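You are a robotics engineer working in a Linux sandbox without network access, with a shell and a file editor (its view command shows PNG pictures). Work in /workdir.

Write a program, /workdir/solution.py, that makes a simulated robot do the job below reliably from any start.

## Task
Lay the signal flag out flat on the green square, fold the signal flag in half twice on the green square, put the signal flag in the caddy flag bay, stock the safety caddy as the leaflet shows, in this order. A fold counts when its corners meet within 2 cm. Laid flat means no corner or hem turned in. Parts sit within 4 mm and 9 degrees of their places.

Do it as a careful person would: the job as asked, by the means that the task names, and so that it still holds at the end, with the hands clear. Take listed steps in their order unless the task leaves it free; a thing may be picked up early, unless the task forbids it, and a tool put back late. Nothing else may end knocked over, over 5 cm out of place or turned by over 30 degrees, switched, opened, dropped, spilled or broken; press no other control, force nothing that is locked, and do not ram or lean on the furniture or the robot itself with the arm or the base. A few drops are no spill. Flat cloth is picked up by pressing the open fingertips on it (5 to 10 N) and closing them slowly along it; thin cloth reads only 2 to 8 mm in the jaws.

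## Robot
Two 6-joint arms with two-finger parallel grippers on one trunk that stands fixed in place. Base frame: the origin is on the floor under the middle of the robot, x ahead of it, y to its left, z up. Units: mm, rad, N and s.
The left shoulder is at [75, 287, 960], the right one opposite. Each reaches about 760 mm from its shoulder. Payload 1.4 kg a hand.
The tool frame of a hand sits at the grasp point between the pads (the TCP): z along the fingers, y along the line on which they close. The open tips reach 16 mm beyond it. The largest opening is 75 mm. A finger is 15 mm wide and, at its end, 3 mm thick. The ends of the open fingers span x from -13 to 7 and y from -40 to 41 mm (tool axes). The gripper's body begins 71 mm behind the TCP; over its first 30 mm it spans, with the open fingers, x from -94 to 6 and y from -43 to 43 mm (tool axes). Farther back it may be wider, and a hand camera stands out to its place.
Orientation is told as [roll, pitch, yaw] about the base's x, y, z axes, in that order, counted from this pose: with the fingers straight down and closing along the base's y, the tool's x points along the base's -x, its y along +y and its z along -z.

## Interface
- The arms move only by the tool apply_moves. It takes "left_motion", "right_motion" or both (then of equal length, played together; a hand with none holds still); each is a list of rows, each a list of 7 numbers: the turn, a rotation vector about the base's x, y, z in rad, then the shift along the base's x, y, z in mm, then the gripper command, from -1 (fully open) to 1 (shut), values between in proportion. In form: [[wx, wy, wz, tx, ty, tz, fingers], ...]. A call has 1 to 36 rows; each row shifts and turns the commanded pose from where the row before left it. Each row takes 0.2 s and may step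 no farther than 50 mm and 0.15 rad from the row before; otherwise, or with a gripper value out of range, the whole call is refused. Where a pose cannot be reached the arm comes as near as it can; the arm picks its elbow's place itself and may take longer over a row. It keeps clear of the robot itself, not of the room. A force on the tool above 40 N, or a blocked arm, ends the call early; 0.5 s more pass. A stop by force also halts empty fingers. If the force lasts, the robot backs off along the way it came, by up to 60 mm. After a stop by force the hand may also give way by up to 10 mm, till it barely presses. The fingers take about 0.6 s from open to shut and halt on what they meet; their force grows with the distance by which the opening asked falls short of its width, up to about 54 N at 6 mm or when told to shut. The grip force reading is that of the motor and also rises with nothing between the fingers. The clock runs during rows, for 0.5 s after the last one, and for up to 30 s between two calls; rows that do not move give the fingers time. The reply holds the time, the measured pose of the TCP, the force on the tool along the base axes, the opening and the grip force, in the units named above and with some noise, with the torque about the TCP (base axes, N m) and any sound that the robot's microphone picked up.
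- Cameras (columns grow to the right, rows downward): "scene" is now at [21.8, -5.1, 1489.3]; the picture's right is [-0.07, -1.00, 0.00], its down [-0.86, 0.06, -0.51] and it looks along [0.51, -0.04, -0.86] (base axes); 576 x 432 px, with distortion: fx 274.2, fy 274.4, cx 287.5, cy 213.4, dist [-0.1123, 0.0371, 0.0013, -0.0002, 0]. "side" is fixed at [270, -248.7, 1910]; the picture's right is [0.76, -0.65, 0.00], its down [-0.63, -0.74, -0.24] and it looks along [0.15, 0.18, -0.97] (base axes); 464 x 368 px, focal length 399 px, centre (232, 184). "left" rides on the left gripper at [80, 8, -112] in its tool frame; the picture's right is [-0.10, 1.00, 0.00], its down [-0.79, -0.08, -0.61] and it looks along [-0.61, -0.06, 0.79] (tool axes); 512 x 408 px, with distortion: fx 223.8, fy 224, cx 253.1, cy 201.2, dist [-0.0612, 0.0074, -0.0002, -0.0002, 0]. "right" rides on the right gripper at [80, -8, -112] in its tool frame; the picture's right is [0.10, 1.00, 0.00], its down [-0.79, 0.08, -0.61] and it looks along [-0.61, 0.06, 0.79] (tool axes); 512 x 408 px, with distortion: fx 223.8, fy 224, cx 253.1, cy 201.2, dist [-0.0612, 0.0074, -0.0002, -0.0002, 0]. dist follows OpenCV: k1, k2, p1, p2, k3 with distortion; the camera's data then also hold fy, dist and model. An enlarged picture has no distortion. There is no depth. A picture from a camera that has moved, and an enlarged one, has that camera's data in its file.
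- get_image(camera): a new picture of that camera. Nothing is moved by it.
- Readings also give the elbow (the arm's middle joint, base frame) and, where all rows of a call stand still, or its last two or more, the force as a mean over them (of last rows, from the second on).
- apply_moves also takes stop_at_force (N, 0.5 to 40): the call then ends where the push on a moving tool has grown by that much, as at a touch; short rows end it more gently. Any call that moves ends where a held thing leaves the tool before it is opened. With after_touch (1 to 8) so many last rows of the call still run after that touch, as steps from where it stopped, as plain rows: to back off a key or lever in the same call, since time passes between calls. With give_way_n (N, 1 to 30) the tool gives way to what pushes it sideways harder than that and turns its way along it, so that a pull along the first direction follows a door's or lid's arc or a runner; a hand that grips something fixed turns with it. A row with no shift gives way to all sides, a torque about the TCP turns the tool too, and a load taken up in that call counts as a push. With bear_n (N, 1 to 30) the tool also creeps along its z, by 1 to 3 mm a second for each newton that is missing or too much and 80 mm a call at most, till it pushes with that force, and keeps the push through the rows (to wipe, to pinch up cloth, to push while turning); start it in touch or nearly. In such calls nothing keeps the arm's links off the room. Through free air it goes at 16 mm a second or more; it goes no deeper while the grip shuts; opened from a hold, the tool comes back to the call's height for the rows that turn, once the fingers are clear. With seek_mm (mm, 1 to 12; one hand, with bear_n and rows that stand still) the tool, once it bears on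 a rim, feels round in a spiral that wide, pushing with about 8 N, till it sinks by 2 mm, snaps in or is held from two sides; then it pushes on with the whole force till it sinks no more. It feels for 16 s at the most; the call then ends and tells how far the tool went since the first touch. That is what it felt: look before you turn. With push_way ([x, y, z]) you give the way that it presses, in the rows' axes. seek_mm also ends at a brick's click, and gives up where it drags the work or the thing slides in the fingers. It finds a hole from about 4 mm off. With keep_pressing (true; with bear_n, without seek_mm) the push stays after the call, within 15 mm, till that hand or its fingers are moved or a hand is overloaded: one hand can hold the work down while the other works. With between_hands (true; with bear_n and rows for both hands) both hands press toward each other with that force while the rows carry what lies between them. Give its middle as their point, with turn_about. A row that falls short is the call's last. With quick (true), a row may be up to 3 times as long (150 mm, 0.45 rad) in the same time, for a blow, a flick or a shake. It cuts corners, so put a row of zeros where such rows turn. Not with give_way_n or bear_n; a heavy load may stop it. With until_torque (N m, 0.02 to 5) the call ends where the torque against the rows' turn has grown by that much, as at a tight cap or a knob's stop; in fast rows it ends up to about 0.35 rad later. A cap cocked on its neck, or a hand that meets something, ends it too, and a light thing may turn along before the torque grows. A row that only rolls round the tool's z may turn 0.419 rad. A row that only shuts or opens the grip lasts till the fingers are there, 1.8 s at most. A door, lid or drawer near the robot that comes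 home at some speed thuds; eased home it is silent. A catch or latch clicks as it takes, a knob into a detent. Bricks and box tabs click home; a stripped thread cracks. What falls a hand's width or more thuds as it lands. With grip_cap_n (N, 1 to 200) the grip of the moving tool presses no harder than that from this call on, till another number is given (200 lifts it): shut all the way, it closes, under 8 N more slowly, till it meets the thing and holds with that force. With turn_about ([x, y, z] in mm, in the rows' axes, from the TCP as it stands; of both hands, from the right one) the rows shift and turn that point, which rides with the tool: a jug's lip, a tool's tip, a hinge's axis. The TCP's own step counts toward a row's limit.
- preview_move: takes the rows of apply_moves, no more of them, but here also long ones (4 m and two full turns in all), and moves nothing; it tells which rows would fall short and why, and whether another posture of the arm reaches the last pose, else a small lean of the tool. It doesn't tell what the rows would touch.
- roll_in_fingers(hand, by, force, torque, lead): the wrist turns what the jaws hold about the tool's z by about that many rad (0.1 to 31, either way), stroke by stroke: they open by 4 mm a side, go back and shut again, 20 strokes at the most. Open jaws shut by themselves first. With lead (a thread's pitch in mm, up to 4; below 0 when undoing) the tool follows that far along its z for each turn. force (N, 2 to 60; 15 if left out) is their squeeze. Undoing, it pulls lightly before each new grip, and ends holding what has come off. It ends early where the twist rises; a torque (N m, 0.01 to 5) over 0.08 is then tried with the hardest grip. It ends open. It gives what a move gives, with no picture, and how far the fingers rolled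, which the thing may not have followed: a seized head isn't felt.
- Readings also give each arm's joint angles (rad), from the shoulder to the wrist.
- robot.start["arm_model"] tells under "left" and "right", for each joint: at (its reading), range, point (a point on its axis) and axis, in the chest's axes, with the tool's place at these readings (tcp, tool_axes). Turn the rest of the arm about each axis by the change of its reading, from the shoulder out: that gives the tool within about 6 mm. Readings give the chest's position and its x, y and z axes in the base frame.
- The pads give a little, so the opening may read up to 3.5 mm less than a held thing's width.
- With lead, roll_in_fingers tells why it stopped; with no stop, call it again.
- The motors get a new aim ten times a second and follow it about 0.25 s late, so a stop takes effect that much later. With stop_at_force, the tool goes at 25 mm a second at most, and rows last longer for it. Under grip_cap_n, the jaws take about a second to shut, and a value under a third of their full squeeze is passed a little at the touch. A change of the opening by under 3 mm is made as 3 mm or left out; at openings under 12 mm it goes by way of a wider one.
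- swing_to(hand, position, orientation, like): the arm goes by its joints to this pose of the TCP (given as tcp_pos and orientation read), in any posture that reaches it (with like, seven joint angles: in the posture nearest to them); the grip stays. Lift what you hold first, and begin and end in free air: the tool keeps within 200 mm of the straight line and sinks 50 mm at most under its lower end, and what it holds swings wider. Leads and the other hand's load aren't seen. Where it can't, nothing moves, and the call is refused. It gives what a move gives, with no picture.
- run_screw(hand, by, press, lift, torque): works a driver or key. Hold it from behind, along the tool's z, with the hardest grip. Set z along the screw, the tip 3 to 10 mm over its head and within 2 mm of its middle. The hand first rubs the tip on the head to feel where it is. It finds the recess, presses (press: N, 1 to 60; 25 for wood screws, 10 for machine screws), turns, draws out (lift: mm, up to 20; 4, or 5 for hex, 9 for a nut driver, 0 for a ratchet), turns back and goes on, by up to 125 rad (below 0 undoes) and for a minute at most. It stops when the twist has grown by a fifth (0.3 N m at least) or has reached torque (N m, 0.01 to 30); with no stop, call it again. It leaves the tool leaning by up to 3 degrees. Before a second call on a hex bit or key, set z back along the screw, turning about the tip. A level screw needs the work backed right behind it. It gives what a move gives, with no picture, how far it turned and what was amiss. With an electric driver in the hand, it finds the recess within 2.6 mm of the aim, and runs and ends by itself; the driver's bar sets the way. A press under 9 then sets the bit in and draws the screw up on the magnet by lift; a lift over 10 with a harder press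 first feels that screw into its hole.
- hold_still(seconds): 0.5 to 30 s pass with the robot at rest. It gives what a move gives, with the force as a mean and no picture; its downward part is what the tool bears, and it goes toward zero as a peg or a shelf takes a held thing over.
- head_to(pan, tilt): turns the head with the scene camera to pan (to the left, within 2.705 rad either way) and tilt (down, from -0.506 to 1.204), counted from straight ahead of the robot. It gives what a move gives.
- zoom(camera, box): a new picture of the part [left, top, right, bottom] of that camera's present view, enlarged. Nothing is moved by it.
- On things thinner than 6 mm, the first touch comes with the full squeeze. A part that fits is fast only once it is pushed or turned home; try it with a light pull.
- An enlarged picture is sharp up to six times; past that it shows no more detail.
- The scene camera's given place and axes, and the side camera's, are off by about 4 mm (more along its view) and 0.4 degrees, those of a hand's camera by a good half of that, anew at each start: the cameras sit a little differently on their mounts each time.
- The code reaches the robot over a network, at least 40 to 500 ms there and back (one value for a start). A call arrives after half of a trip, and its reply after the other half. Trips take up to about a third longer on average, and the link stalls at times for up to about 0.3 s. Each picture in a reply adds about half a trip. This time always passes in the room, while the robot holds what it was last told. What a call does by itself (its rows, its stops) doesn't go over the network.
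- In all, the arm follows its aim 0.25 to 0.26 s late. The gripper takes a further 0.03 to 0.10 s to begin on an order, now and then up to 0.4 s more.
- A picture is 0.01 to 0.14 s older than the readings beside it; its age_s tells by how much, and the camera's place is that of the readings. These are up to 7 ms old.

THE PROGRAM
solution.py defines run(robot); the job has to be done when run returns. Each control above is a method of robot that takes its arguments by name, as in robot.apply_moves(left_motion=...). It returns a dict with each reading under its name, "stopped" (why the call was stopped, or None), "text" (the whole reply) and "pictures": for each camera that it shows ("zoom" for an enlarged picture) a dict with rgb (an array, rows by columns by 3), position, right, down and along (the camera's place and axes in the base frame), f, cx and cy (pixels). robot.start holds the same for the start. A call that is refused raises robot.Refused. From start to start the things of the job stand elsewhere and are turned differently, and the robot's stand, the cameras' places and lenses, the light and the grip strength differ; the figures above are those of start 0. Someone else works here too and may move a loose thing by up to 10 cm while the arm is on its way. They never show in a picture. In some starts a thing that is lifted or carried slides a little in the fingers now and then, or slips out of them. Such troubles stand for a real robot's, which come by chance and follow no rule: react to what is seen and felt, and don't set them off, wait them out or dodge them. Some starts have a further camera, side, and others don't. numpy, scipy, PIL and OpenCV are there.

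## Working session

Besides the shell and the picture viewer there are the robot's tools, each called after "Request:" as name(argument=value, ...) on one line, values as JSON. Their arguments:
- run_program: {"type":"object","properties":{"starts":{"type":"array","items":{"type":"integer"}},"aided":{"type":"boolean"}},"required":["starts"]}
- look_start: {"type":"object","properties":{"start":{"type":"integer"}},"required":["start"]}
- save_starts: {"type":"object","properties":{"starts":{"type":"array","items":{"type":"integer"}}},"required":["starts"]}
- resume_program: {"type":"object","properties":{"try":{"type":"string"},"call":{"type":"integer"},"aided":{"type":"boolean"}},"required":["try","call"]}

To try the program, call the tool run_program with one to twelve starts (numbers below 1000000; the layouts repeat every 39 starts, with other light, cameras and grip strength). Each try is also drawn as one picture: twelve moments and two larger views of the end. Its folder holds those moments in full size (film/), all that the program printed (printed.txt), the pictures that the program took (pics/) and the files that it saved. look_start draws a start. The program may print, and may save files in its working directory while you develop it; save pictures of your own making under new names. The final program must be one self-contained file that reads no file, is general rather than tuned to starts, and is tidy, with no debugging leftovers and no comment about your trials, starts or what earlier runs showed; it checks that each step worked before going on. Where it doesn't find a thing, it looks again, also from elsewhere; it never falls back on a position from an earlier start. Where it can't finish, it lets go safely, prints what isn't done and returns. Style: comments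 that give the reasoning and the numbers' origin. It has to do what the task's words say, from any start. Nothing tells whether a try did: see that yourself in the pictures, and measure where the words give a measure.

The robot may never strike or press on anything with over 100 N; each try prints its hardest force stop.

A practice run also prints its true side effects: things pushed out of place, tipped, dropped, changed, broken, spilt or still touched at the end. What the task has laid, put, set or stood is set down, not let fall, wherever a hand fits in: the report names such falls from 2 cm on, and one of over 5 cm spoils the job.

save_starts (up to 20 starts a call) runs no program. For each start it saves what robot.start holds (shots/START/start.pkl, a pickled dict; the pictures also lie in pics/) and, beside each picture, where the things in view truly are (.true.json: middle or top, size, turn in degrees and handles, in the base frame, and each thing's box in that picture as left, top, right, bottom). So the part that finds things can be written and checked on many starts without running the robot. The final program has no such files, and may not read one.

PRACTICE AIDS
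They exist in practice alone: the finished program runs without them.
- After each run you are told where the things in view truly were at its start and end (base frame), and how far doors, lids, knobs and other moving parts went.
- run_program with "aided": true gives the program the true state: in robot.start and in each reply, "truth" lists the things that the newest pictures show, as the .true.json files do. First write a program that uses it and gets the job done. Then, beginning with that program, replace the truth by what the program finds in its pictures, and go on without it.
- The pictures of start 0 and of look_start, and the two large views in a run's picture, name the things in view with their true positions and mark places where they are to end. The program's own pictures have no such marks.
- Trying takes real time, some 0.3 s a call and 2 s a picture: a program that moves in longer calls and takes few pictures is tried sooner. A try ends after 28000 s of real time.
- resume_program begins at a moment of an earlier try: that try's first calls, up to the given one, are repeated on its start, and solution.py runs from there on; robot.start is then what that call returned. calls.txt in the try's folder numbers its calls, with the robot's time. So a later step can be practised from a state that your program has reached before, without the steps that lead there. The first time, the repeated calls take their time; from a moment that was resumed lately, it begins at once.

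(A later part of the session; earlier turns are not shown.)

```bash
cd /workdir; cat > /tmp/tab.py <<'E'
import json,pickle,glob,numpy as np
for s in range(40):
    th={}
    for f in glob.glob(f'shots/{s}/pics/*.true.json'):
        for t in json.load(open(f))['things']: th.setdefault(t['name'],t)
    d=pickle.load(open(f'shots/{s}/start.pkl','rb'))
    print('==',s,list(d['pictures']),d['left_tcp_pos'],d['right_tcp_pos'],d['head pan, tilt'],d['chest position'])
    for n,t in th.items():
        if n=='signal flag': print('  flag',t['own_corners'],t['top_z'],t['lies_open'])
        elif 'top' in t: print('  ',n,t['top'],t['size'],t['yaw'])
        elif n=='safety caddy': print('  ',n,t['centre'],t['size'],t['yaw'])
    print('   ',[(n,[int(x) for x in t['centre'][:2]],[int(x) for x in t['size']][::2]) for n,t in th.items() if 'size' in t and 'centre' in t and n!='safety caddy'])
E
python3 /tmp/tab.py
```

```text
== 0 ['scene', 'right', 'left', 'side'] [260.6, 75.8, 1012.3] [234.5, -490.1, 1017.2] [-0.075, 1.035] [0.1, -0.0, 960.0]
  flag [[326.0, 320.0, 740.0], [334.0, 25.0, 740.0], [550.0, 239.0, 741.0], [629.0, 351.0, 740.0]] 769.0 0.74
   green square [485.0, 215.0, 740.0] [440.0, 360.0] -90.0
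   caddy flag bay [437.0, -135.0, 744.0] [224.0, 184.0] -90.0
   safety caddy [500.0, -135.0, 760.0] [234.0, 320.0, 40.0] -90.0
    [('signal horn', [485, -342], [47, 128]), ('flashlight', [572, -547], [42, 114]), ('spare plug tube', [487, -420], [27, 100]), ('shear pin tube', [365, -455], [23, 70]), ('large bung', [425, -474], [41, 85]), ('medium bung', [553, -440], [31, 72]), ('small bung', [420, -359], [21, 60]), ('patch tub', [360, -324], [38, 76])]
== 1 ['scene', 'right', 'left', 'side'] [261.9, 84.0, 999.9] [247.4, -478.1, 964.0] [0.023, 1.049] [-0.1, 0.1, 960.0]
  flag [[344.0, 408.0, 740.0], [324.0, 111.0, 740.0], [559.0, 306.0, 741.0], [649.0, 409.0, 740.0]] 771.0 0.73
   green square [435.0, 265.0, 740.0] [440.0, 360.0] -90.0
   caddy flag bay [387.0, -85.0, 744.0] [224.0, 184.0] -90.0
   safety caddy [450.0, -85.0, 760.0] [234.0, 320.0, 40.0] -90.0
    [('signal horn', [485, -509], [47, 128]), ('flashlight', [275, -406], [42, 114]), ('spare plug tube', [461, -387], [27, 100]), ('shear pin tube', [460, -247], [23, 70]), ('large bung', [327, -320], [41, 85]), ('medium bung', [579, -302], [31, 72]), ('small bung', [466, -294], [21, 60]), ('patch tub', [374, -451], [38, 76])]
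== 2 ['scene', 'right', 'left', 'side'] [273.2, -5.8, 965.2] [159.0, -542.5, 963.6] [-0.375, 1.131] [0.0, 0.1, 960.0]
  flag [[264.0, 194.0, 740.0], [284.0, -101.0, 740.0], [491.0, 122.0, 741.0], [566.0, 237.0, 740.0]] 768.0 0.74
   green square [385.0, 65.0, 740.0] [440.0, 360.0] -90.0
   caddy flag bay [337.0, -285.0, 744.0] [224.0, 184.0] -90.0
   safety caddy [400.0, -285.0, 760.0] [234.0, 320.0, 40.0] -90.0
    [('signal horn', [250, -458], [47, 128]), ('flashlight', [541, -605], [42, 114]), ('spare plug tube', [340, -595], [27, 100]), ('shear pin tube', [330, -531], [23, 70]), ('large bung', [409, -502], [41, 85]), ('medium bung', [264, -550], [31, 72]), ('small bung', [307, -648], [21, 60]), ('patch tub', [590, -459], [38, 76])]
== 3 ['scene', 'right', 'left', 'side'] [271.3, 44.4, 1003.9] [212.9, -509.9, 963.9] [-0.131, 1.086] [-0.1, -0.1, 960.0]
  flag [[251.0, 374.0, 740.0], [252.0, 78.0, 740.0], [474.0, 287.0, 741.0], [555.0, 397.0, 740.0]] 769.0 0.74
   green square [385.0, 165.0, 740.0] [440.0, 360.0] -90.0
   caddy flag bay [337.0, -185.0, 744.0] [224.0, 184.0] -90.0
   safety caddy [400.0, -185.0, 760.0] [234.0, 320.0, 40.0] -90.0
    [('signal horn', [493, -414], [47, 128]), ('flashlight', [448, -586], [42, 114]), ('spare plug tube', [548, -353], [27, 100]), ('shear pin tube', [284, -476], [23, 70]), ('large bung', [541, -500], [41, 85]), ('medium bung', [476, -497], [31, 72]), ('small bung', [401, -454], [21, 60]), ('patch tub', [411, -380], [38, 76])]
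== 4 ['scene', 'right', 'left', 'side'] [272.0, 38.3, 965.0] [217.4, -504.9, 964.5] [-0.131, 1.117] [0.1, 0.1, 960.1]
  flag [[246.0, 393.0, 740.0], [254.0, 97.0, 740.0], [471.0, 311.0, 741.0], [550.0, 422.0, 740.0]] 769.0 0.74
   green square [385.0, 215.0, 740.0] [440.0, 360.0] -90.0
   caddy flag bay [337.0, -135.0, 744.0] [224.0, 184.0] -90.0
   safety caddy [400.0, -135.0, 760.0] [234.0, 320.0, 40.0] -90.0
    [('signal horn', [478, -419], [47, 128]), ('flashlight', [479, -318], [42, 114]), ('spare plug tube', [236, -500], [27, 100]), ('shear pin tube', [384, -419], [23, 70]), ('large bung', [574, -480], [41, 85]), ('medium bung', [289, -308], [31, 72]), ('small bung', [307, -451], [21, 60]), ('patch tub', [355, -307], [38, 76])]
== 5 ['scene', 'right', 'left', 'side'] [272.5, 33.3, 964.4] [219.1, -506.1, 963.6] [-0.187, 1.047] [0.1, 0.1, 959.9]
  flag [[407.0, 367.0, 740.0], [340.0, 80.0, 740.0], [604.0, 232.0, 741.0], [708.0, 321.0, 740.0]] 768.0 0.74
   green square [485.0, 165.0, 740.0] [440.0, 360.0] -90.0
   caddy flag bay [437.0, -185.0, 744.0] [224.0, 184.0] -90.0
   safety caddy [500.0, -185.0, 760.0] [234.0, 320.0, 40.0] -90.0
    [('signal horn', [344, -497], [47, 128]), ('flashlight', [675, -384], [42, 114]), ('spare plug tube', [553, -406], [27, 100]), ('shear pin tube', [603, -505], [23, 70]), ('large bung', [472, -405], [41, 85]), ('medium bung', [529, -502], [31, 72]), ('small bung', [347, -372], [21, 60]), ('patch tub', [699, -532], [38, 76])]
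== 6 ['scene', 'right', 'left', 'side'] [274.5, 10.6, 964.9] [192.2, -523.8, 1003.5] [-0.171, 1.068] [-0.1, -0.0, 960.0]
  flag [[302.0, 263.0, 740.0], [287.0, -33.0, 740.0], [520.0, 163.0, 741.0], [607.0, 268.0, 740.0]] 769.0 0.74
   green square [435.0, 115.0, 740.0] [440.0, 360.0] -90.0
   caddy flag bay [387.0, -235.0, 744.0] [224.0, 184.0] -90.0
   safety caddy [450.0, -235.0, 760.0] [234.0, 320.0, 40.0] -90.0
    [('signal horn', [546, -601], [47, 128]), ('flashlight', [245, -379], [42, 114]), ('spare plug tube', [536, -460], [27, 100]), ('shear pin tube', [303, -458], [23, 70]), ('large bung', [566, -530], [41, 85]), ('medium bung', [330, -405], [31, 72]), ('small bung', [456, -439], [21, 60]), ('patch tub', [369, -501], [38, 76])]
== 7 ['scene', 'right', 'left', 'side'] [275.0, 4.7, 964.7] [207.4, -618.7, 965.1] [-0.279, 1.047] [0.1, 0.2, 960.0]
  flag [[359.0, 263.0, 740.0], [312.0, -29.0, 740.0], [565.0, 141.0, 741.0], [663.0, 236.0, 740.0]] 769.0 0.73
   green square [485.0, 65.0, 740.0] [440.0, 360.0] -90.0
   caddy flag bay [437.0, -285.0, 744.0] [224.0, 184.0] -90.0
    [('signal horn', [487, -545], [47, 128]), ('flashlight', [694, -443], [42, 114]), ('spare plug tube', [342, -532], [27, 100]), ('shear pin tube', [525, -719], [23, 70]), ('large bung', [433, -471], [41, 85]), ('medium bung', [572, -475], [31, 72]), ('small bung', [466, -609], [21, 60]), ('patch tub', [586, -557], [38, 76])]
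== 8 ['scene', 'right', 'left', 'side'] [313.7, 115.0, 965.1] [305.8, -135.0, 964.5] [0.049, 1.012] [0.0, 0.1, 960.0]
  flag [[259.0, 370.0, 740.0], [298.0, 78.0, 740.0], [492.0, 313.0, 741.0], [557.0, 432.0, 740.0]] 768.0 0.74
   green square [435.0, 265.0, 740.0] [440.0, 360.0] -90.0
   caddy flag bay [387.0, -85.0, 744.0] [224.0, 184.0] -90.0
   safety caddy [450.0, -85.0, 760.0] [234.0, 320.0, 40.0] -90.0
    [('signal horn', [760, -279], [47, 128]), ('flashlight', [442, -398], [42, 114]), ('spare plug tube', [348, -430], [27, 100]), ('shear pin tube', [545, -348], [23, 70]), ('large bung', [366, -329], [41, 85]), ('medium bung', [458, -341], [31, 72]), ('small bung', [294, -288], [21, 60]), ('patch tub', [295, -370], [38, 76])]
== 9 ['scene', 'right', 'left', 'side'] [323.4, 84.1, 965.1] [238.2, -485.8, 964.6] [0.037, 1.063] [0.1, 0.1, 959.9]
  flag [[330.0, 377.0, 740.0], [321.0, 81.0, 740.0], [550.0, 282.0, 741.0], [635.0, 389.0, 740.0]] 768.0 0.74
   green square [435.0, 215.0, 740.0] [440.0, 360.0] -90.0
   caddy flag bay [387.0, -135.0, 744.0] [224.0, 184.0] -90.0
   safety caddy [450.0, -135.0, 760.0] [234.0, 320.0, 40.0] -90.0
    [('signal horn', [344, -391], [47, 128]), ('flashlight', [591, -375], [42, 114]), ('spare plug tube', [465, -376], [27, 100]), ('shear pin tube', [260, -338], [23, 70]), ('large bung', [388, -304], [41, 85]), ('medium bung', [588, -483], [31, 72]), ('small bung', [331, -307], [21, 60]), ('patch tub', [486, -307], [38, 76])]
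== 10 ['scene', 'right', 'left', 'side'] [273.6, 27.3, 964.9] [347.3, -326.5, 964.4] [-0.141, 1.082] [0.1, 0.1, 960.1]
  flag [[319.0, 375.0, 740.0], [318.0, 80.0, 740.0], [541.0, 288.0, 741.0], [624.0, 396.0, 740.0]] 769.0 0.73
   green square [435.0, 165.0, 740.0] [440.0, 360.0] -90.0
   caddy flag bay [387.0, -185.0, 744.0] [224.0, 184.0] -90.0
   safety caddy [450.0, -185.0, 760.0] [234.0, 320.0, 40.0] -90.0
    [('signal horn', [525, -440], [47, 128]), ('flashlight', [356, -448], [42, 114]), ('spare plug tube', [431, -448], [27, 100]), ('shear pin tube', [318, -338], [23, 70]), ('large bung', [446, -568], [41, 85]), ('medium bung', [274, -394], [31, 72]), ('small bung', [475, -355], [21, 60]), ('patch tub', [551, -362], [38, 76])]
== 11 ['scene', 'right', 'left', 'side'] [274.7, 15.1, 964.9] [215.0, -509.1, 1026.6] [-0.108, 1.147] [-0.0, 0.2, 959.8]
  flag [[329.0, 345.0, 740.0], [266.0, 57.0, 740.0], [529.0, 211.0, 741.0], [631.0, 302.0, 740.0]] 768.0 0.74
   green square [385.0, 165.0, 740.0] [440.0, 360.0] -90.0
   caddy flag bay [337.0, -185.0, 744.0] [224.0, 184.0] -90.0
   safety caddy [400.0, -185.0, 760.0] [234.0, 320.0, 40.0] -90.0
    [('signal horn', [652, -438], [47, 128]), ('flashlight', [303, -545], [42, 114]), ('spare plug tube', [480, -347], [27, 100]), ('shear pin tube', [485, -452], [23, 70]), ('large bung', [409, -369], [41, 85]), ('medium bung', [535, -413], [31, 72]), ('small bung', [323, -487], [21, 60]), ('patch tub', [228, -357], [38, 76])]
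== 12 ['scene', 'right', 'left', 'side'] [274.4, 20.4, 964.7] [205.9, -515.9, 1010.8] [-0.04, 1.016] [-0.1, -0.0, 959.9]
  flag [[312.0, 340.0, 740.0], [247.0, 52.0, 740.0], [510.0, 206.0, 741.0], [614.0, 294.0, 740.0]] 769.0 0.74
   green square [385.0, 165.0, 740.0] [440.0, 360.0] -90.0
   caddy flag bay [337.0, -185.0, 744.0] [224.0, 184.0] -90.0
   safety caddy [400.0, -185.0, 760.0] [234.0, 320.0, 40.0] -90.0
    [('signal horn', [384, -355], [47, 128]), ('flashlight', [603, -537], [42, 114]), ('spare plug tube', [625, -451], [27, 100]), ('shear pin tube', [335, -537], [23, 70]), ('large bung', [423, -540], [41, 85]), ('medium bung', [485, -370], [31, 72]), ('small bung', [234, -423], [21, 60]), ('patch tub', [332, -465], [38, 76])]
== 13 ['scene', 'right', 'left', 'side'] [274.1, 0.2, 965.1] [177.6, -532.0, 1012.1] [-0.288, 1.143] [-0.1, -0.2, 959.9]
  flag [[210.0, 231.0, 740.0], [230.0, -64.0, 740.0], [438.0, 159.0, 741.0], [512.0, 274.0, 740.0]] 769.0 0.74
   green square [385.0, 115.0, 740.0] [440.0, 360.0] -90.0
   caddy flag bay [337.0, -235.0, 744.0] [224.0, 184.0] -90.0
   safety caddy [400.0, -235.0, 760.0] [234.0, 320.0, 40.0] -90.0
    [('signal horn', [447, -556], [47, 128]), ('flashlight', [436, -455], [42, 114]), ('spare plug tube', [314, -460], [27, 100]), ('shear pin tube', [536, -504], [23, 70]), ('large bung', [309, -590], [41, 85]), ('medium bung', [213, -471], [31, 72]), ('small bung', [432, -388], [21, 60]), ('patch tub', [354, -399], [38, 76])]
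== 14 ['scene', 'right', 'left', 'side'] [272.9, -11.6, 965.4] [157.2, -546.6, 963.4] [-0.431, 1.133] [0.0, 0.1, 960.1]
  flag [[292.0, 233.0, 740.0], [273.0, -62.0, 740.0], [508.0, 132.0, 741.0], [597.0, 236.0, 740.0]] 769.0 0.74
   green square [385.0, 65.0, 740.0] [440.0, 360.0] -90.0
   caddy flag bay [337.0, -285.0, 744.0] [224.0, 184.0] -90.0
   safety caddy [400.0, -285.0, 760.0] [234.0, 320.0, 40.0] -90.0
    [('signal horn', [373, -542], [47, 128]), ('flashlight', [480, -455], [42, 114]), ('spare plug tube', [530, -511], [27, 100]), ('shear pin tube', [403, -464], [23, 70]), ('large bung', [252, -639], [41, 85]), ('medium bung', [287, -506], [31, 72]), ('small bung', [455, -655], [21, 60]), ('patch tub', [205, -516], [38, 76])]
== 15 ['scene', 'right', 'left', 'side'] [272.3, -25.3, 965.2] [184.0, -529.6, 998.3] [-0.173, 1.129] [-0.1, 0.1, 960.1]
  flag [[192.0, 308.0, 740.0], [218.0, 13.0, 740.0], [420.0, 240.0, 741.0], [493.0, 356.0, 740.0]] 769.0 0.74
   green square [385.0, 115.0, 740.0] [440.0, 360.0] -90.0
   caddy flag bay [337.0, -235.0, 744.0] [224.0, 184.0] -90.0
   safety caddy [400.0, -235.0, 760.0] [234.0, 320.0, 40.0] -90.0
    [('signal horn', [375, -484], [47, 128]), ('flashlight', [476, -591], [42, 114]), ('spare plug tube', [269, -393], [27, 100]), ('shear pin tube', [434, -430], [23, 70]), ('large bung', [523, -440], [41, 85]), ('medium bung', [196, -431], [31, 72]), ('small bung', [262, -503], [21, 60]), ('patch tub', [442, -680], [38, 76])]
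== 16 ['scene', 'right', 'left', 'side'] [266.9, 66.9, 1017.2] [244.2, -480.1, 964.6] [-0.084, 0.99] [-0.1, -0.0, 960.1]
  flag [[383.0, 321.0, 740.0], [491.0, 47.0, 740.0], [621.0, 322.0, 741.0], [658.0, 453.0, 740.0]] 769.0 0.74
   green square [535.0, 215.0, 740.0] [440.0, 360.0] -90.0
   caddy flag bay [487.0, -135.0, 744.0] [224.0, 184.0] -90.0
    [('signal horn', [667, -409], [47, 128]), ('flashlight', [495, -475], [42, 114]), ('spare plug tube', [556, -306], [27, 100]), ('shear pin tube', [406, -545], [23, 70]), ('large bung', [378, -322], [41, 85]), ('medium bung', [483, -350], [31, 72]), ('small bung', [439, -292], [21, 60]), ('patch tub', [599, -413], [38, 76])]
== 17 ['scene', 'right', 'left', 'side'] [272.5, 30.4, 964.8] [190.5, -526.2, 964.3] [-0.323, 1.052] [0.0, -0.0, 960.1]
  flag [[407.0, 276.0, 740.0], [378.0, -18.0, 740.0], [620.0, 167.0, 741.0], [712.0, 268.0, 740.0]] 768.0 0.74
   green square [485.0, 115.0, 740.0] [440.0, 360.0] -90.0
   caddy flag bay [437.0, -235.0, 744.0] [224.0, 184.0] -90.0
   safety caddy [500.0, -235.0, 760.0] [234.0, 320.0, 40.0] -90.0
    [('signal horn', [471, -511], [47, 128]), ('flashlight', [326, -559], [42, 114]), ('spare plug tube', [488, -415], [27, 100]), ('shear pin tube', [399, -428], [23, 70]), ('large bung', [569, -558], [41, 85]), ('medium bung', [397, -490], [31, 72]), ('small bung', [457, -625], [21, 60]), ('patch tub', [704, -558], [38, 76])]
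== 18 ['scene', 'right', 'left', 'side'] [251.2, 106.2, 1018.5] [253.6, -466.4, 963.9] [-0.003, 1.059] [0.1, -0.0, 959.9]
  flag [[260.0, 439.0, 740.0], [271.0, 144.0, 740.0], [485.0, 361.0, 741.0], [564.0, 473.0, 740.0]] 769.0 0.74
   green square [435.0, 265.0, 740.0] [440.0, 360.0] -90.0
   caddy flag bay [387.0, -85.0, 744.0] [224.0, 184.0] -90.0
   safety caddy [450.0, -85.0, 760.0] [234.0, 320.0, 40.0] -90.0
    [('signal horn', [419, -476], [47, 128]), ('flashlight', [491, -391], [42, 114]), ('spare plug tube', [408, -243], [27, 100]), ('shear pin tube', [379, -302], [23, 70]), ('large bung', [654, -338], [41, 85]), ('medium bung', [298, -407], [31, 72]), ('small bung', [463, -251], [21, 60]), ('patch tub', [492, -328], [38, 76])]
== 19 ['scene', 'right', 'left', 'side'] [273.0, 28.4, 964.9] [221.7, -502.9, 963.9] [-0.173, 1.086] [0.1, -0.0, 959.9]
  flag [[236.0, 331.0, 740.0], [260.0, 37.0, 740.0], [464.0, 263.0, 741.0], [537.0, 378.0, 740.0]] 769.0 0.74
   green square [435.0, 165.0, 740.0] [440.0, 360.0] -90.0
   caddy flag bay [387.0, -185.0, 744.0] [224.0, 184.0] -90.0
   safety caddy [450.0, -185.0, 760.0] [234.0, 320.0, 40.0] -90.0
    [('signal horn', [294, -381], [47, 128]), ('flashlight', [497, -522], [42, 114]), ('spare plug tube', [355, -382], [27, 100]), ('shear pin tube', [278, -500], [23, 70]), ('large bung', [584, -419], [41, 85]), ('medium bung', [340, -442], [31, 72]), ('small bung', [599, -357], [21, 60]), ('patch tub', [484, -377], [38, 76])]
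== 20 ['scene', 'right', 'left', 'side'] [312.7, 118.3, 992.7] [252.7, -472.6, 964.2] [0.108, 0.991] [0.1, 0.0, 960.2]
  flag [[294.0, 457.0, 740.0], [255.0, 164.0, 740.0], [503.0, 341.0, 741.0], [599.0, 438.0, 740.0]] 768.0 0.74
   green square [435.0, 265.0, 740.0] [440.0, 360.0] -90.0
   caddy flag bay [387.0, -85.0, 744.0] [224.0, 184.0] -90.0
   safety caddy [450.0, -85.0, 760.0] [234.0, 320.0, 40.0] -90.0
    [('signal horn', [331, -250], [47, 128]), ('flashlight', [583, -268], [42, 114]), ('spare plug tube', [543, -454], [27, 100]), ('shear pin tube', [371, -329], [23, 70]), ('large bung', [281, -336], [41, 85]), ('medium bung', [476, -270], [31, 72]), ('small bung', [729, -347], [21, 60]), ('patch tub', [305, -454], [38, 76])]
== 21 ['scene', 'right', 'left', 'side'] [271.7, 41.5, 964.7] [222.3, -501.6, 964.2] [-0.08, 0.99] [0.1, -0.0, 959.9]
  flag [[345.0, 331.0, 740.0], [378.0, 37.0, 740.0], [575.0, 270.0, 741.0], [645.0, 387.0, 740.0]] 769.0 0.74
   green square [485.0, 215.0, 740.0] [440.0, 360.0] -90.0
   caddy flag bay [437.0, -135.0, 744.0] [224.0, 184.0] -90.0
   safety caddy [500.0, -135.0, 760.0] [234.0, 320.0, 40.0] -90.0
    [('signal horn', [362, -394], [47, 128]), ('flashlight', [524, -396], [42, 114]), ('spare plug tube', [515, -539], [27, 100]), ('shear pin tube', [567, -303], [23, 70]), ('large bung', [430, -559], [41, 85]), ('medium bung', [646, -366], [31, 72]), ('small bung', [526, -454], [21, 60]), ('patch tub', [455, -339], [38, 76])]
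== 22 ['scene', 'right', 'left', 'side'] [271.9, -34.2, 965.3] [159.8, -543.2, 963.0] [-0.295, 1.021] [-0.1, -0.0, 960.1]
  flag [[239.0, 208.0, 740.0], [288.0, -84.0, 740.0], [473.0, 158.0, 741.0], [535.0, 280.0, 740.0]] 768.0 0.74
   green square [435.0, 65.0, 740.0] [440.0, 360.0] -90.0
   caddy flag bay [387.0, -285.0, 744.0] [224.0, 184.0] -90.0
   safety caddy [450.0, -285.0, 760.0] [234.0, 320.0, 40.0] -90.0
    [('signal horn', [350, -522], [47, 128]), ('flashlight', [631, -484], [42, 114]), ('spare plug tube', [332, -616], [27, 100]), ('shear pin tube', [410, -460], [23, 70]), ('large bung', [574, -602], [41, 85]), ('medium bung', [361, -721], [31, 72]), ('small bung', [282, -467], [21, 60]), ('patch tub', [580, -674], [38, 76])]
== 23 ['scene', 'right', 'left', 'side'] [274.7, 8.9, 965.0] [187.1, -529.8, 1004.7] [-0.33, 1.061] [0.1, 0.0, 959.9]
  flag [[378.0, 282.0, 740.0], [341.0, -11.0, 740.0], [589.0, 167.0, 741.0], [683.0, 266.0, 740.0]] 768.0 0.74
   green square [485.0, 115.0, 740.0] [440.0, 360.0] -90.0
   caddy flag bay [437.0, -235.0, 744.0] [224.0, 184.0] -90.0
   safety caddy [500.0, -235.0, 760.0] [234.0, 320.0, 40.0] -90.0
    [('signal horn', [598, -473], [47, 128]), ('flashlight', [477, -415], [42, 114]), ('spare plug tube', [405, -649], [27, 100]), ('shear pin tube', [675, -460], [23, 70]), ('large bung', [483, -525], [41, 85]), ('medium bung', [369, -558], [31, 72]), ('small bung', [605, -644], [21, 60]), ('patch tub', [377, -473], [38, 76])]
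== 24 ['scene', 'right', 'left', 'side'] [268.0, 50.7, 1010.1] [240.4, -483.2, 965.2] [-0.045, 1.14] [0.1, -0.1, 960.1]
  flag [[283.0, 434.0, 740.0], [230.0, 144.0, 740.0], [487.0, 308.0, 741.0], [587.0, 401.0, 740.0]] 768.0 0.74
   green square [385.0, 215.0, 740.0] [440.0, 360.0] -90.0
   caddy flag bay [337.0, -135.0, 744.0] [224.0, 184.0] -90.0
   safety caddy [400.0, -135.0, 760.0] [234.0, 320.0, 40.0] -90.0
    [('signal horn', [424, -305], [47, 128]), ('flashlight', [547, -404], [42, 114]), ('spare plug tube', [485, -342], [27, 100]), ('shear pin tube', [492, -469], [23, 70]), ('large bung', [248, -317], [41, 85]), ('medium bung', [549, -305], [31, 72]), ('small bung', [344, -312], [21, 60]), ('patch tub', [347, -537], [38, 76])]
== 25 ['scene', 'right', 'left', 'side'] [270.5, 45.9, 964.8] [229.3, -497.7, 986.8] [-0.115, 0.993] [0.1, -0.0, 959.9]
  flag [[313.0, 346.0, 740.0], [384.0, 59.0, 740.0], [550.0, 315.0, 741.0], [603.0, 441.0, 740.0]] 768.0 0.74
   green square [485.0, 215.0, 740.0] [440.0, 360.0] -90.0
   caddy flag bay [437.0, -135.0, 744.0] [224.0, 184.0] -90.0
   safety caddy [500.0, -135.0, 760.0] [234.0, 320.0, 40.0] -90.0
    [('signal horn', [444, -457], [47, 128]), ('flashlight', [601, -329], [42, 114]), ('spare plug tube', [406, -562], [27, 100]), ('shear pin tube', [659, -492], [23, 70]), ('large bung', [427, -372], [41, 85]), ('medium bung', [658, -404], [31, 72]), ('small bung', [372, -330], [21, 60]), ('patch tub', [360, -439], [38, 76])]
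== 26 ['scene', 'right', 'left', 'side'] [274.8, -2.5, 965.1] [183.4, -527.0, 986.4] [-0.321, 1.066] [0.2, 0.1, 960.0]
  flag [[296.0, 255.0, 740.0], [327.0, -39.0, 740.0], [526.0, 191.0, 741.0], [597.0, 308.0, 740.0]] 769.0 0.74
   green square [435.0, 115.0, 740.0] [440.0, 360.0] -90.0
   caddy flag bay [387.0, -235.0, 744.0] [224.0, 184.0] -90.0
   safety caddy [450.0, -235.0, 760.0] [234.0, 320.0, 40.0] -90.0
    [('signal horn', [420, -583], [47, 128]), ('flashlight', [624, -410], [42, 114]), ('spare plug tube', [288, -477], [27, 100]), ('shear pin tube', [490, -403], [23, 70]), ('large bung', [608, -527], [41, 85]), ('medium bung', [309, -610], [31, 72]), ('small bung', [439, -511], [21, 60]), ('patch tub', [492, -486], [38, 76])]
== 27 ['scene', 'right', 'left', 'side'] [273.7, 21.2, 965.0] [239.2, -602.0, 965.4] [-0.119, 1.082] [0.1, 0.1, 960.0]
  flag [[284.0, 403.0, 740.0], [216.0, 115.0, 740.0], [481.0, 267.0, 741.0], [586.0, 354.0, 740.0]] 768.0 0.74
   green square [385.0, 165.0, 740.0] [440.0, 360.0] -90.0
   caddy flag bay [337.0, -185.0, 744.0] [224.0, 184.0] -90.0
   safety caddy [400.0, -185.0, 760.0] [234.0, 320.0, 40.0] -90.0
    [('signal horn', [313, -487], [47, 128]), ('flashlight', [542, -432], [42, 114]), ('spare plug tube', [549, -370], [27, 100]), ('shear pin tube', [352, -424], [23, 70]), ('large bung', [376, -606], [41, 85]), ('medium bung', [440, -509], [31, 72]), ('small bung', [257, -458], [21, 60]), ('patch tub', [502, -604], [38, 76])]
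== 28 ['scene', 'right', 'left', 'side'] [272.9, 30.1, 964.7] [210.9, -512.7, 964.8] [-0.182, 1.063] [0.0, -0.0, 960.1]
  flag [[314.0, 295.0, 740.0], [366.0, 4.0, 740.0], [549.0, 247.0, 741.0], [610.0, 370.0, 740.0]] 768.0 0.74
   green square [435.0, 165.0, 740.0] [440.0, 360.0] -90.0
   caddy flag bay [387.0, -185.0, 744.0] [224.0, 184.0] -90.0
   safety caddy [450.0, -185.0, 760.0] [234.0, 320.0, 40.0] -90.0
    [('signal horn', [611, -391], [47, 128]), ('flashlight', [488, -421], [42, 114]), ('spare plug tube', [333, -413], [27, 100]), ('shear pin tube', [717, -414], [23, 70]), ('large bung', [471, -601], [41, 85]), ('medium bung', [275, -406], [31, 72]), ('small bung', [392, -406], [21, 60]), ('patch tub', [370, -353], [38, 76])]
== 29 ['scene', 'right', 'left', 'side'] [274.4, 12.1, 964.7] [209.1, -512.7, 984.3] [-0.063, 0.916] [0.0, -0.2, 960.0]
  flag [[293.0, 322.0, 740.0], [331.0, 28.0, 740.0], [526.0, 263.0, 741.0], [592.0, 383.0, 740.0]] 768.0 0.74
   green square [435.0, 165.0, 740.0] [440.0, 360.0] -90.0
   caddy flag bay [387.0, -185.0, 744.0] [224.0, 184.0] -90.0
   safety caddy [450.0, -185.0, 760.0] [234.0, 320.0, 40.0] -90.0
    [('signal horn', [502, -597], [47, 128]), ('flashlight', [538, -432], [42, 114]), ('spare plug tube', [341, -483], [27, 100]), ('shear pin tube', [705, -326], [23, 70]), ('large bung', [391, -362], [41, 85]), ('medium bung', [417, -446], [31, 72]), ('small bung', [646, -424], [21, 60]), ('patch tub', [421, -537], [38, 76])]
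== 30 ['scene', 'right', 'left', 'side'] [272.8, 35.0, 994.7] [206.2, -516.3, 963.9] [-0.236, 1.114] [-0.1, 0.1, 960.1]
  flag [[282.0, 343.0, 740.0], [231.0, 52.0, 740.0], [486.0, 218.0, 741.0], [585.0, 312.0, 740.0]] 768.0 0.74
   green square [385.0, 165.0, 740.0] [440.0, 360.0] -90.0
   caddy flag bay [337.0, -185.0, 744.0] [224.0, 184.0] -90.0
   safety caddy [400.0, -185.0, 760.0] [234.0, 320.0, 40.0] -90.0
    [('signal horn', [432, -360], [47, 128]), ('flashlight', [520, -419], [42, 114]), ('spare plug tube', [202, -373], [27, 100]), ('shear pin tube', [270, -532], [23, 70]), ('large bung', [293, -356], [41, 85]), ('medium bung', [438, -433], [31, 72]), ('small bung', [396, -588], [21, 60]), ('patch tub', [268, -428], [38, 76])]
== 31 ['scene', 'right', 'left', 'side'] [268.7, 57.5, 964.7] [216.2, -508.0, 964.4] [-0.164, 1.082] [0.0, 0.1, 960.0]
  flag [[313.0, 333.0, 740.0], [343.0, 38.0, 740.0], [543.0, 268.0, 741.0], [613.0, 386.0, 740.0]] 769.0 0.74
   green square [435.0, 165.0, 740.0] [440.0, 360.0] -90.0
   caddy flag bay [387.0, -185.0, 744.0] [224.0, 184.0] -90.0
   safety caddy [450.0, -185.0, 760.0] [234.0, 320.0, 40.0] -90.0
    [('signal horn', [351, -383], [47, 128]), ('flashlight', [505, -500], [42, 114]), ('spare plug tube', [250, -469], [27, 100]), ('shear pin tube', [482, -577], [23, 70]), ('large bung', [515, -373], [41, 85]), ('medium bung', [585, -489], [31, 72]), ('small bung', [261, -324], [21, 60]), ('patch tub', [327, -457], [38, 76])]
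== 32 ['scene', 'right', 'left', 'side'] [272.3, -19.8, 965.4] [187.2, -530.1, 964.4] [-0.283, 1.063] [0.2, 0.1, 959.9]
  flag [[224.0, 293.0, 740.0], [225.0, -2.0, 740.0], [449.0, 205.0, 741.0], [528.0, 317.0, 740.0]] 768.0 0.74
   green square [385.0, 115.0, 740.0] [440.0, 360.0] -90.0
   caddy flag bay [337.0, -235.0, 744.0] [224.0, 184.0] -90.0
   safety caddy [400.0, -235.0, 760.0] [234.0, 320.0, 40.0] -90.0
    [('signal horn', [657, -557], [47, 128]), ('flashlight', [401, -438], [42, 114]), ('spare plug tube', [399, -543], [27, 100]), ('shear pin tube', [276, -623], [23, 70]), ('large bung', [642, -411], [41, 85]), ('medium bung', [588, -477], [31, 72]), ('small bung', [328, -426], [21, 60]), ('patch tub', [462, -548], [38, 76])]
== 33 ['scene', 'right', 'left', 'side'] [264.0, 71.5, 1013.1] [246.7, -481.1, 964.8] [-0.019, 1.045] [0.0, -0.2, 960.0]
  flag [[289.0, 441.0, 740.0], [296.0, 146.0, 740.0], [513.0, 360.0, 741.0], [593.0, 471.0, 740.0]] 769.0 0.74
   green square [435.0, 265.0, 740.0] [440.0, 360.0] -90.0
   caddy flag bay [387.0, -85.0, 744.0] [224.0, 184.0] -90.0
   safety caddy [450.0, -85.0, 760.0] [234.0, 320.0, 40.0] -90.0
    [('signal horn', [352, -458], [47, 128]), ('flashlight', [313, -366], [42, 114]), ('spare plug tube', [665, -324], [27, 100]), ('shear pin tube', [526, -258], [23, 70]), ('large bung', [429, -309], [41, 85]), ('medium bung', [542, -349], [31, 72]), ('small bung', [590, -484], [21, 60]), ('patch tub', [443, -381], [38, 76])]
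== 34 ['scene', 'right', 'left', 'side'] [266.9, 54.3, 988.7] [233.2, -494.6, 989.4] [-0.08, 1.084] [-0.0, 0.1, 960.1]
  flag [[189.0, 368.0, 740.0], [245.0, 78.0, 740.0], [425.0, 324.0, 741.0], [483.0, 448.0, 740.0]] 768.0 0.74
   green square [385.0, 215.0, 740.0] [440.0, 360.0] -90.0
   caddy flag bay [337.0, -135.0, 744.0] [224.0, 184.0] -90.0
   safety caddy [400.0, -135.0, 760.0] [234.0, 320.0, 40.0] -90.0
    [('signal horn', [512, -326], [47, 128]), ('flashlight', [469, -401], [42, 114]), ('spare plug tube', [225, -456], [27, 100]), ('shear pin tube', [251, -289], [23, 70]), ('large bung', [444, -320], [41, 85]), ('medium bung', [364, -344], [31, 72]), ('small bung', [635, -436], [21, 60]), ('patch tub', [388, -460], [38, 76])]
== 35 ['scene', 'right', 'left', 'side'] [321.9, 88.7, 965.0] [330.2, -259.3, 964.7] [-0.082, 1.073] [-0.0, 0.2, 959.9]
  flag [[277.0, 337.0, 740.0], [352.0, 52.0, 740.0], [514.0, 310.0, 741.0], [565.0, 436.0, 740.0]] 769.0 0.74
   green square [435.0, 215.0, 740.0] [440.0, 360.0] -90.0
   caddy flag bay [387.0, -135.0, 744.0] [224.0, 184.0] -90.0
   safety caddy [450.0, -135.0, 760.0] [234.0, 320.0, 40.0] -90.0
    [('signal horn', [346, -308], [47, 128]), ('flashlight', [516, -314], [42, 114]), ('spare plug tube', [364, -481], [27, 100]), ('shear pin tube', [323, -371], [23, 70]), ('large bung', [623, -389], [41, 85]), ('medium bung', [263, -352], [31, 72]), ('small bung', [341, -427], [21, 60]), ('patch tub', [614, -311], [38, 76])]
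== 36 ['scene', 'right', 'left', 'side'] [273.0, 30.6, 964.7] [216.2, -505.2, 993.9] [-0.012, 1.075] [0.1, 0.0, 960.0]
  flag [[284.0, 266.0, 740.0], [326.0, -28.0, 740.0], [517.0, 210.0, 741.0], [583.0, 330.0, 740.0]] 768.0 0.74
   green square [435.0, 165.0, 740.0] [440.0, 360.0] -90.0
   caddy flag bay [387.0, -185.0, 744.0] [224.0, 184.0] -90.0
   safety caddy [450.0, -185.0, 760.0] [234.0, 320.0, 40.0] -90.0
    [('signal horn', [678, -438], [47, 128]), ('flashlight', [489, -398], [42, 114]), ('spare plug tube', [479, -482], [27, 100]), ('shear pin tube', [494, -546], [23, 70]), ('large bung', [581, -504], [41, 85]), ('medium bung', [402, -410], [31, 72]), ('small bung', [616, -355], [21, 60]), ('patch tub', [552, -359], [38, 76])]
== 37 ['scene', 'right', 'left', 'side'] [300.7, 149.3, 964.7] [258.0, -462.7, 964.6] [0.093, 1.042] [-0.1, -0.0, 959.9]
  flag [[235.0, 389.0, 740.0], [270.0, 95.0, 740.0], [467.0, 328.0, 741.0], [534.0, 447.0, 740.0]] 768.0 0.74
   green square [385.0, 265.0, 740.0] [440.0, 360.0] -90.0
   caddy flag bay [337.0, -85.0, 744.0] [224.0, 184.0] -90.0
   safety caddy [400.0, -85.0, 760.0] [234.0, 320.0, 40.0] -90.0
    [('signal horn', [482, -289], [47, 128]), ('flashlight', [652, -356], [42, 114]), ('spare plug tube', [368, -279], [27, 100]), ('shear pin tube', [451, -427], [23, 70]), ('large bung', [411, -373], [41, 85]), ('medium bung', [301, -327], [31, 72]), ('small bung', [568, -257], [21, 60]), ('patch tub', [240, -245], [38, 76])]
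== 38 ['scene', 'right', 'left', 'side'] [319.3, 97.5, 965.0] [235.1, -486.1, 1014.6] [-0.045, 1.021] [-0.1, 0.2, 960.1]
  flag [[395.0, 468.0, 740.0], [287.0, 192.0, 740.0], [570.0, 306.0, 741.0], [686.0, 378.0, 740.0]] 769.0 0.74
   green square [435.0, 215.0, 740.0] [440.0, 360.0] -90.0
   caddy flag bay [387.0, -135.0, 744.0] [224.0, 184.0] -90.0
   safety caddy [450.0, -135.0, 760.0] [234.0, 320.0, 40.0] -90.0
    [('signal horn', [590, -352], [47, 128]), ('flashlight', [312, -361], [42, 114]), ('spare plug tube', [413, -376], [27, 100]), ('shear pin tube', [309, -501], [23, 70]), ('large bung', [426, -321], [41, 85]), ('medium bung', [643, -463], [31, 72]), ('small bung', [557, -462], [21, 60]), ('patch tub', [522, -331], [38, 76])]
== 39 ['scene', 'right', 'left', 'side'] [320.8, 93.6, 965.0] [234.1, -489.4, 993.5] [-0.03, 0.899] [-0.0, -0.1, 959.8]
  flag [[326.0, 320.0, 740.0], [334.0, 25.0, 740.0], [550.0, 239.0, 741.0], [629.0, 351.0, 740.0]] 769.0 0.74
   green square [485.0, 215.0, 740.0] [440.0, 360.0] -90.0
   caddy flag bay [437.0, -135.0, 744.0] [224.0, 184.0] -90.0
   safety caddy [500.0, -135.0, 760.0] [234.0, 320.0, 40.0] -90.0
    [('signal horn', [485, -342], [47, 128]), ('flashlight', [572, -547], [42, 114]), ('spare plug tube', [487, -420], [27, 100]), ('shear pin tube', [365, -455], [23, 70]), ('large bung', [425, -474], [41, 85]), ('medium bung', [553, -440], [31, 72]), ('small bung', [420, -359], [21, 60]), ('patch tub', [360, -324], [38, 76])]
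```

```bash
cd /workdir; mkdir -p v; cat > /tmp/mont.py <<'E'
import pickle,sys,numpy as np,cv2
cam=sys.argv[1]; ss=[int(a) for a in sys.argv[2:]]
ims=[pickle.load(open(f'shots/{s}/start.pkl','rb'))['pictures'][cam]['rgb'] for s in ss]
rows=[np.hstack(ims[i:i+3]) for i in range(0,len(ims),3)]
cv2.imwrite('v/m.png',np.vstack(rows)[:,:,::-1])
E
python3 /tmp/mont.py scene 1 2 5 16 22 38; cp v/m.png v/m1.png; python3 /tmp/mont.py side 1 2 5 16 22 38 7 8 34; 
python3 -c "
import pickle,cv2
im=pickle.load(open('shots/0/start.pkl','rb'))['pictures']['side']['rgb']
cv2.imwrite('v/a.png',cv2.resize(im,None,fx=3,fy=3,interpolation=cv2.INTER_CUBIC)[:,:,::-1])"
```

```text
(no output)
```

View /workdir/v/m1.png

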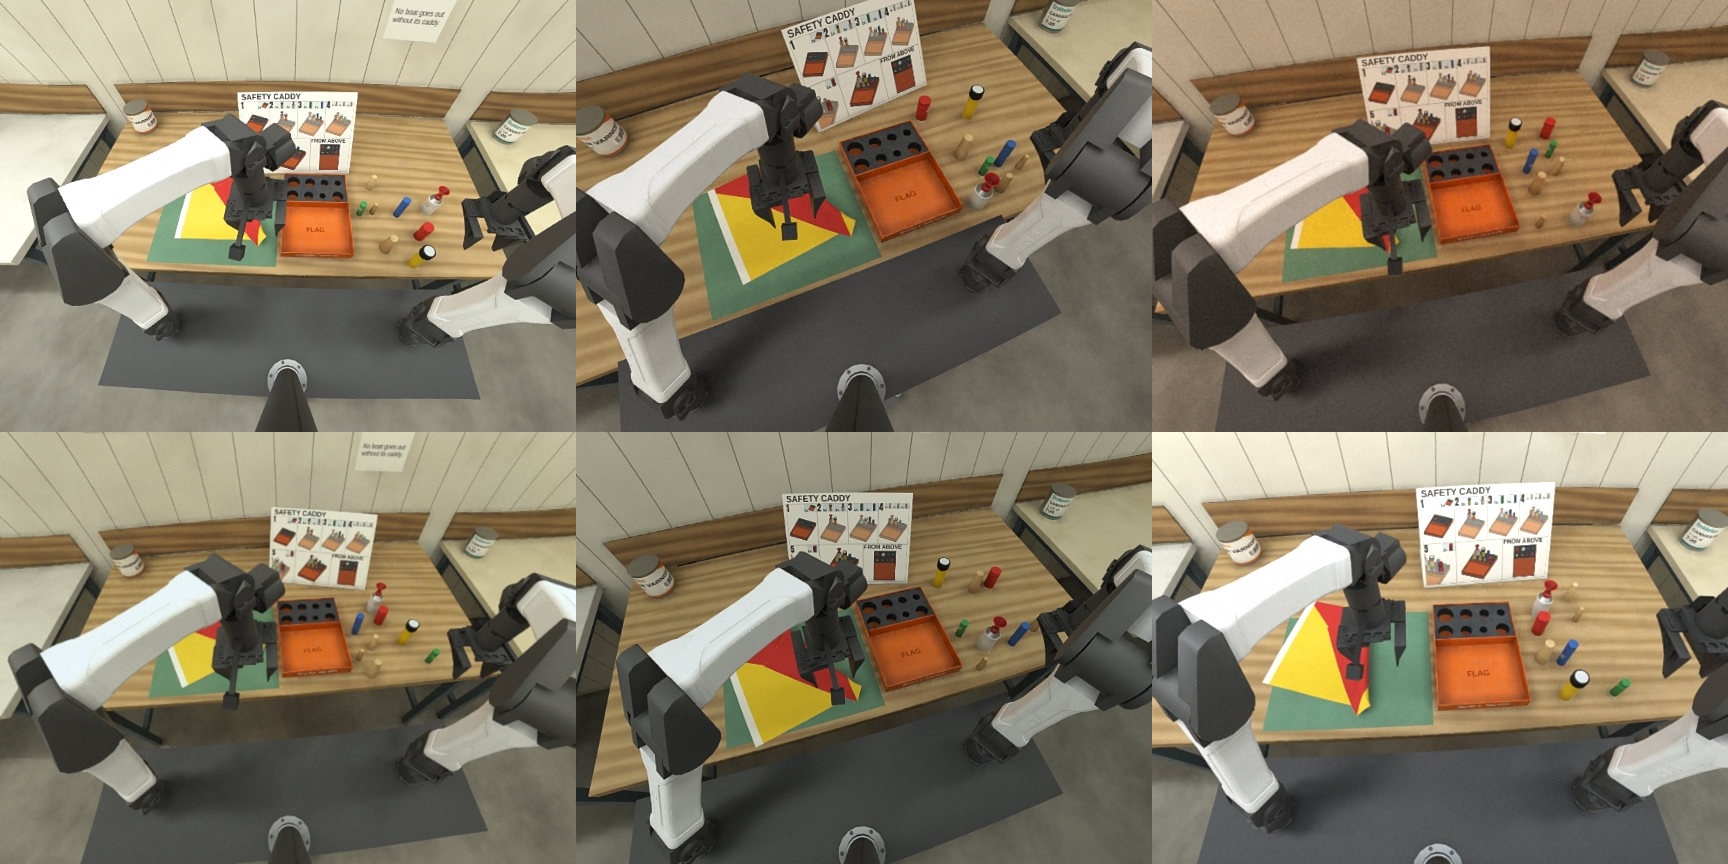

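View /workdir/v/a.png

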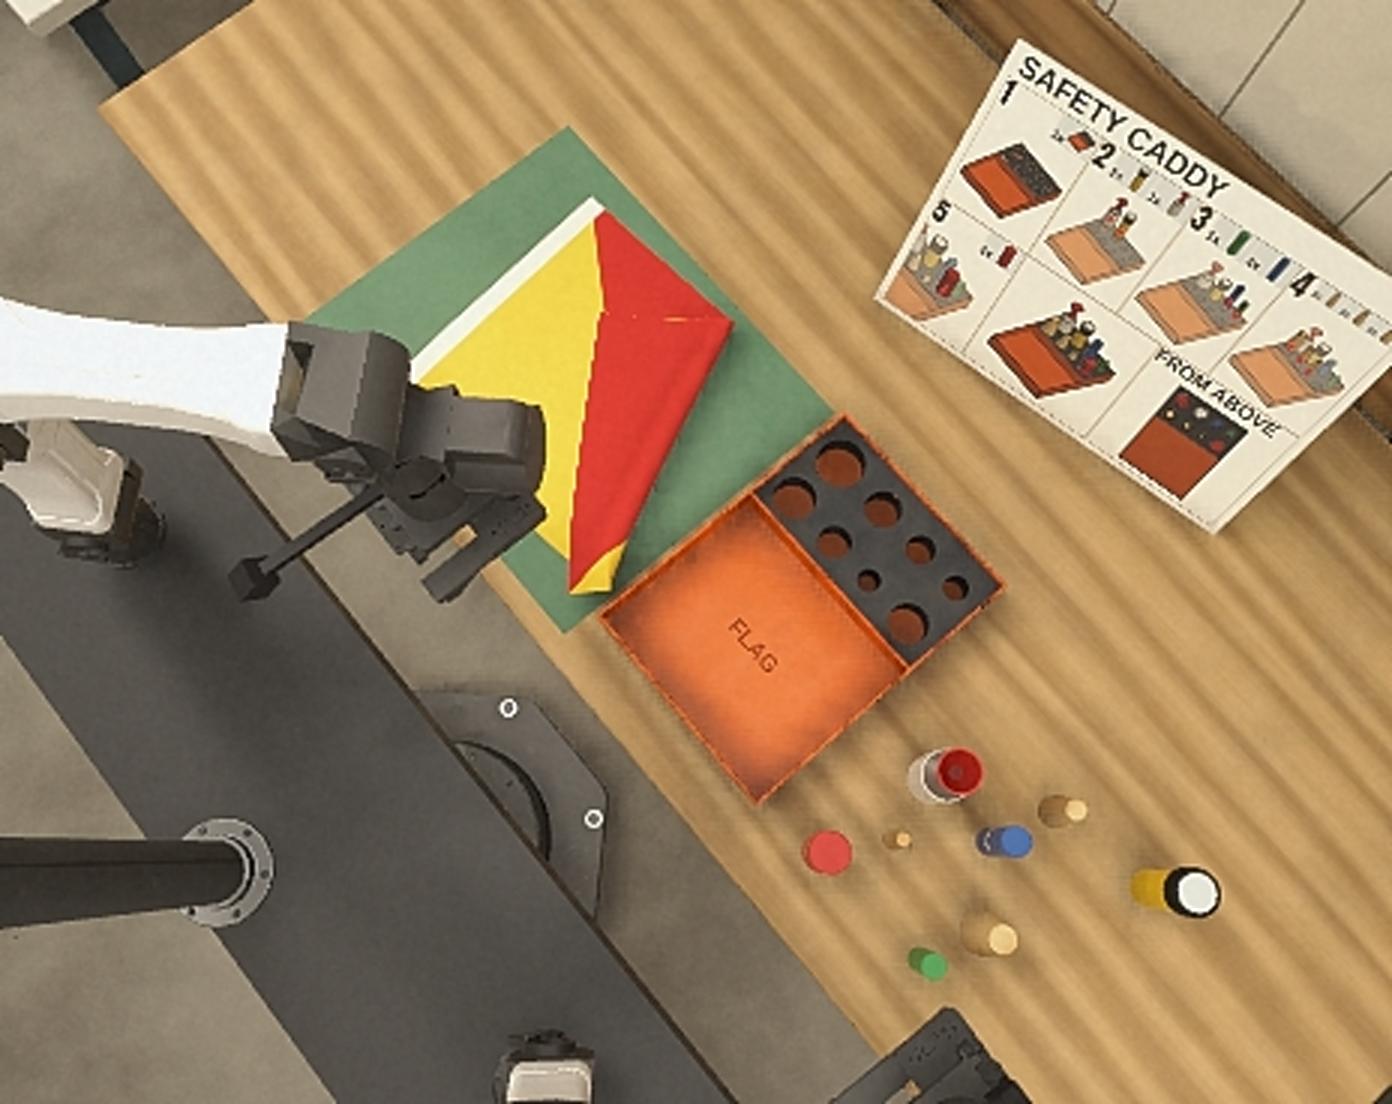

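```bash
cd /workdir; cat > solution.py <<'E'
import numpy as np, cv2
def proj(p,P):
    d=np.asarray(P,float)-p['position']; z=d@p['along']
    return p['cx']+p['f']*(d@p['right'])/z, p['cy']+p['f']*(d@p['down'])/z
def run(robot):
    s=robot.start
    print(s.keys())
    th={t['name']:t for t in s['truth']} if isinstance(s['truth'],list) else s['truth']
    print(s['truth'])
    l=np.array(s['left_tcp_pos'])
    d=np.array([230,560,1000])-l
    n=12
    r=robot.apply_moves(left_motion=[[0,0,0,*(d/n),-1]]*n)
    print(r['text']); print(list(r['pictures']))
    r=robot.head_to(pan=0.0,tilt=0.95); print(r['text']); print(list(r['pictures']))
    r=robot.get_image(camera='scene'); p=r['pictures']['scene']; print(r['text'])
    c=np.array(th['safety caddy']['centre'])
    def z(P,w,cam='scene'):
        u,v=proj(p,P)
        r=robot.zoom(camera=cam,box=[int(u-w),int(v-w*.75),int(u+w),int(v+w*.75)])
        print(r['text']); q=r['pictures']['zoom']; print({k:(v if k!='rgb' else v.shape) for k,v in q.items()})
    z(c+[300,0,140],75)
    z(c+[290,-50,90],30)
    z(c+[290,10,90],30)
    z(c+[300,50,170],36)
    z(c+[300,-50,170],36)
    z(c+[90,0,20],48)
    z(c+[0,-300,20],70)
    z(th['green square']['top'],100)
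E
```

```text
(no output)
```

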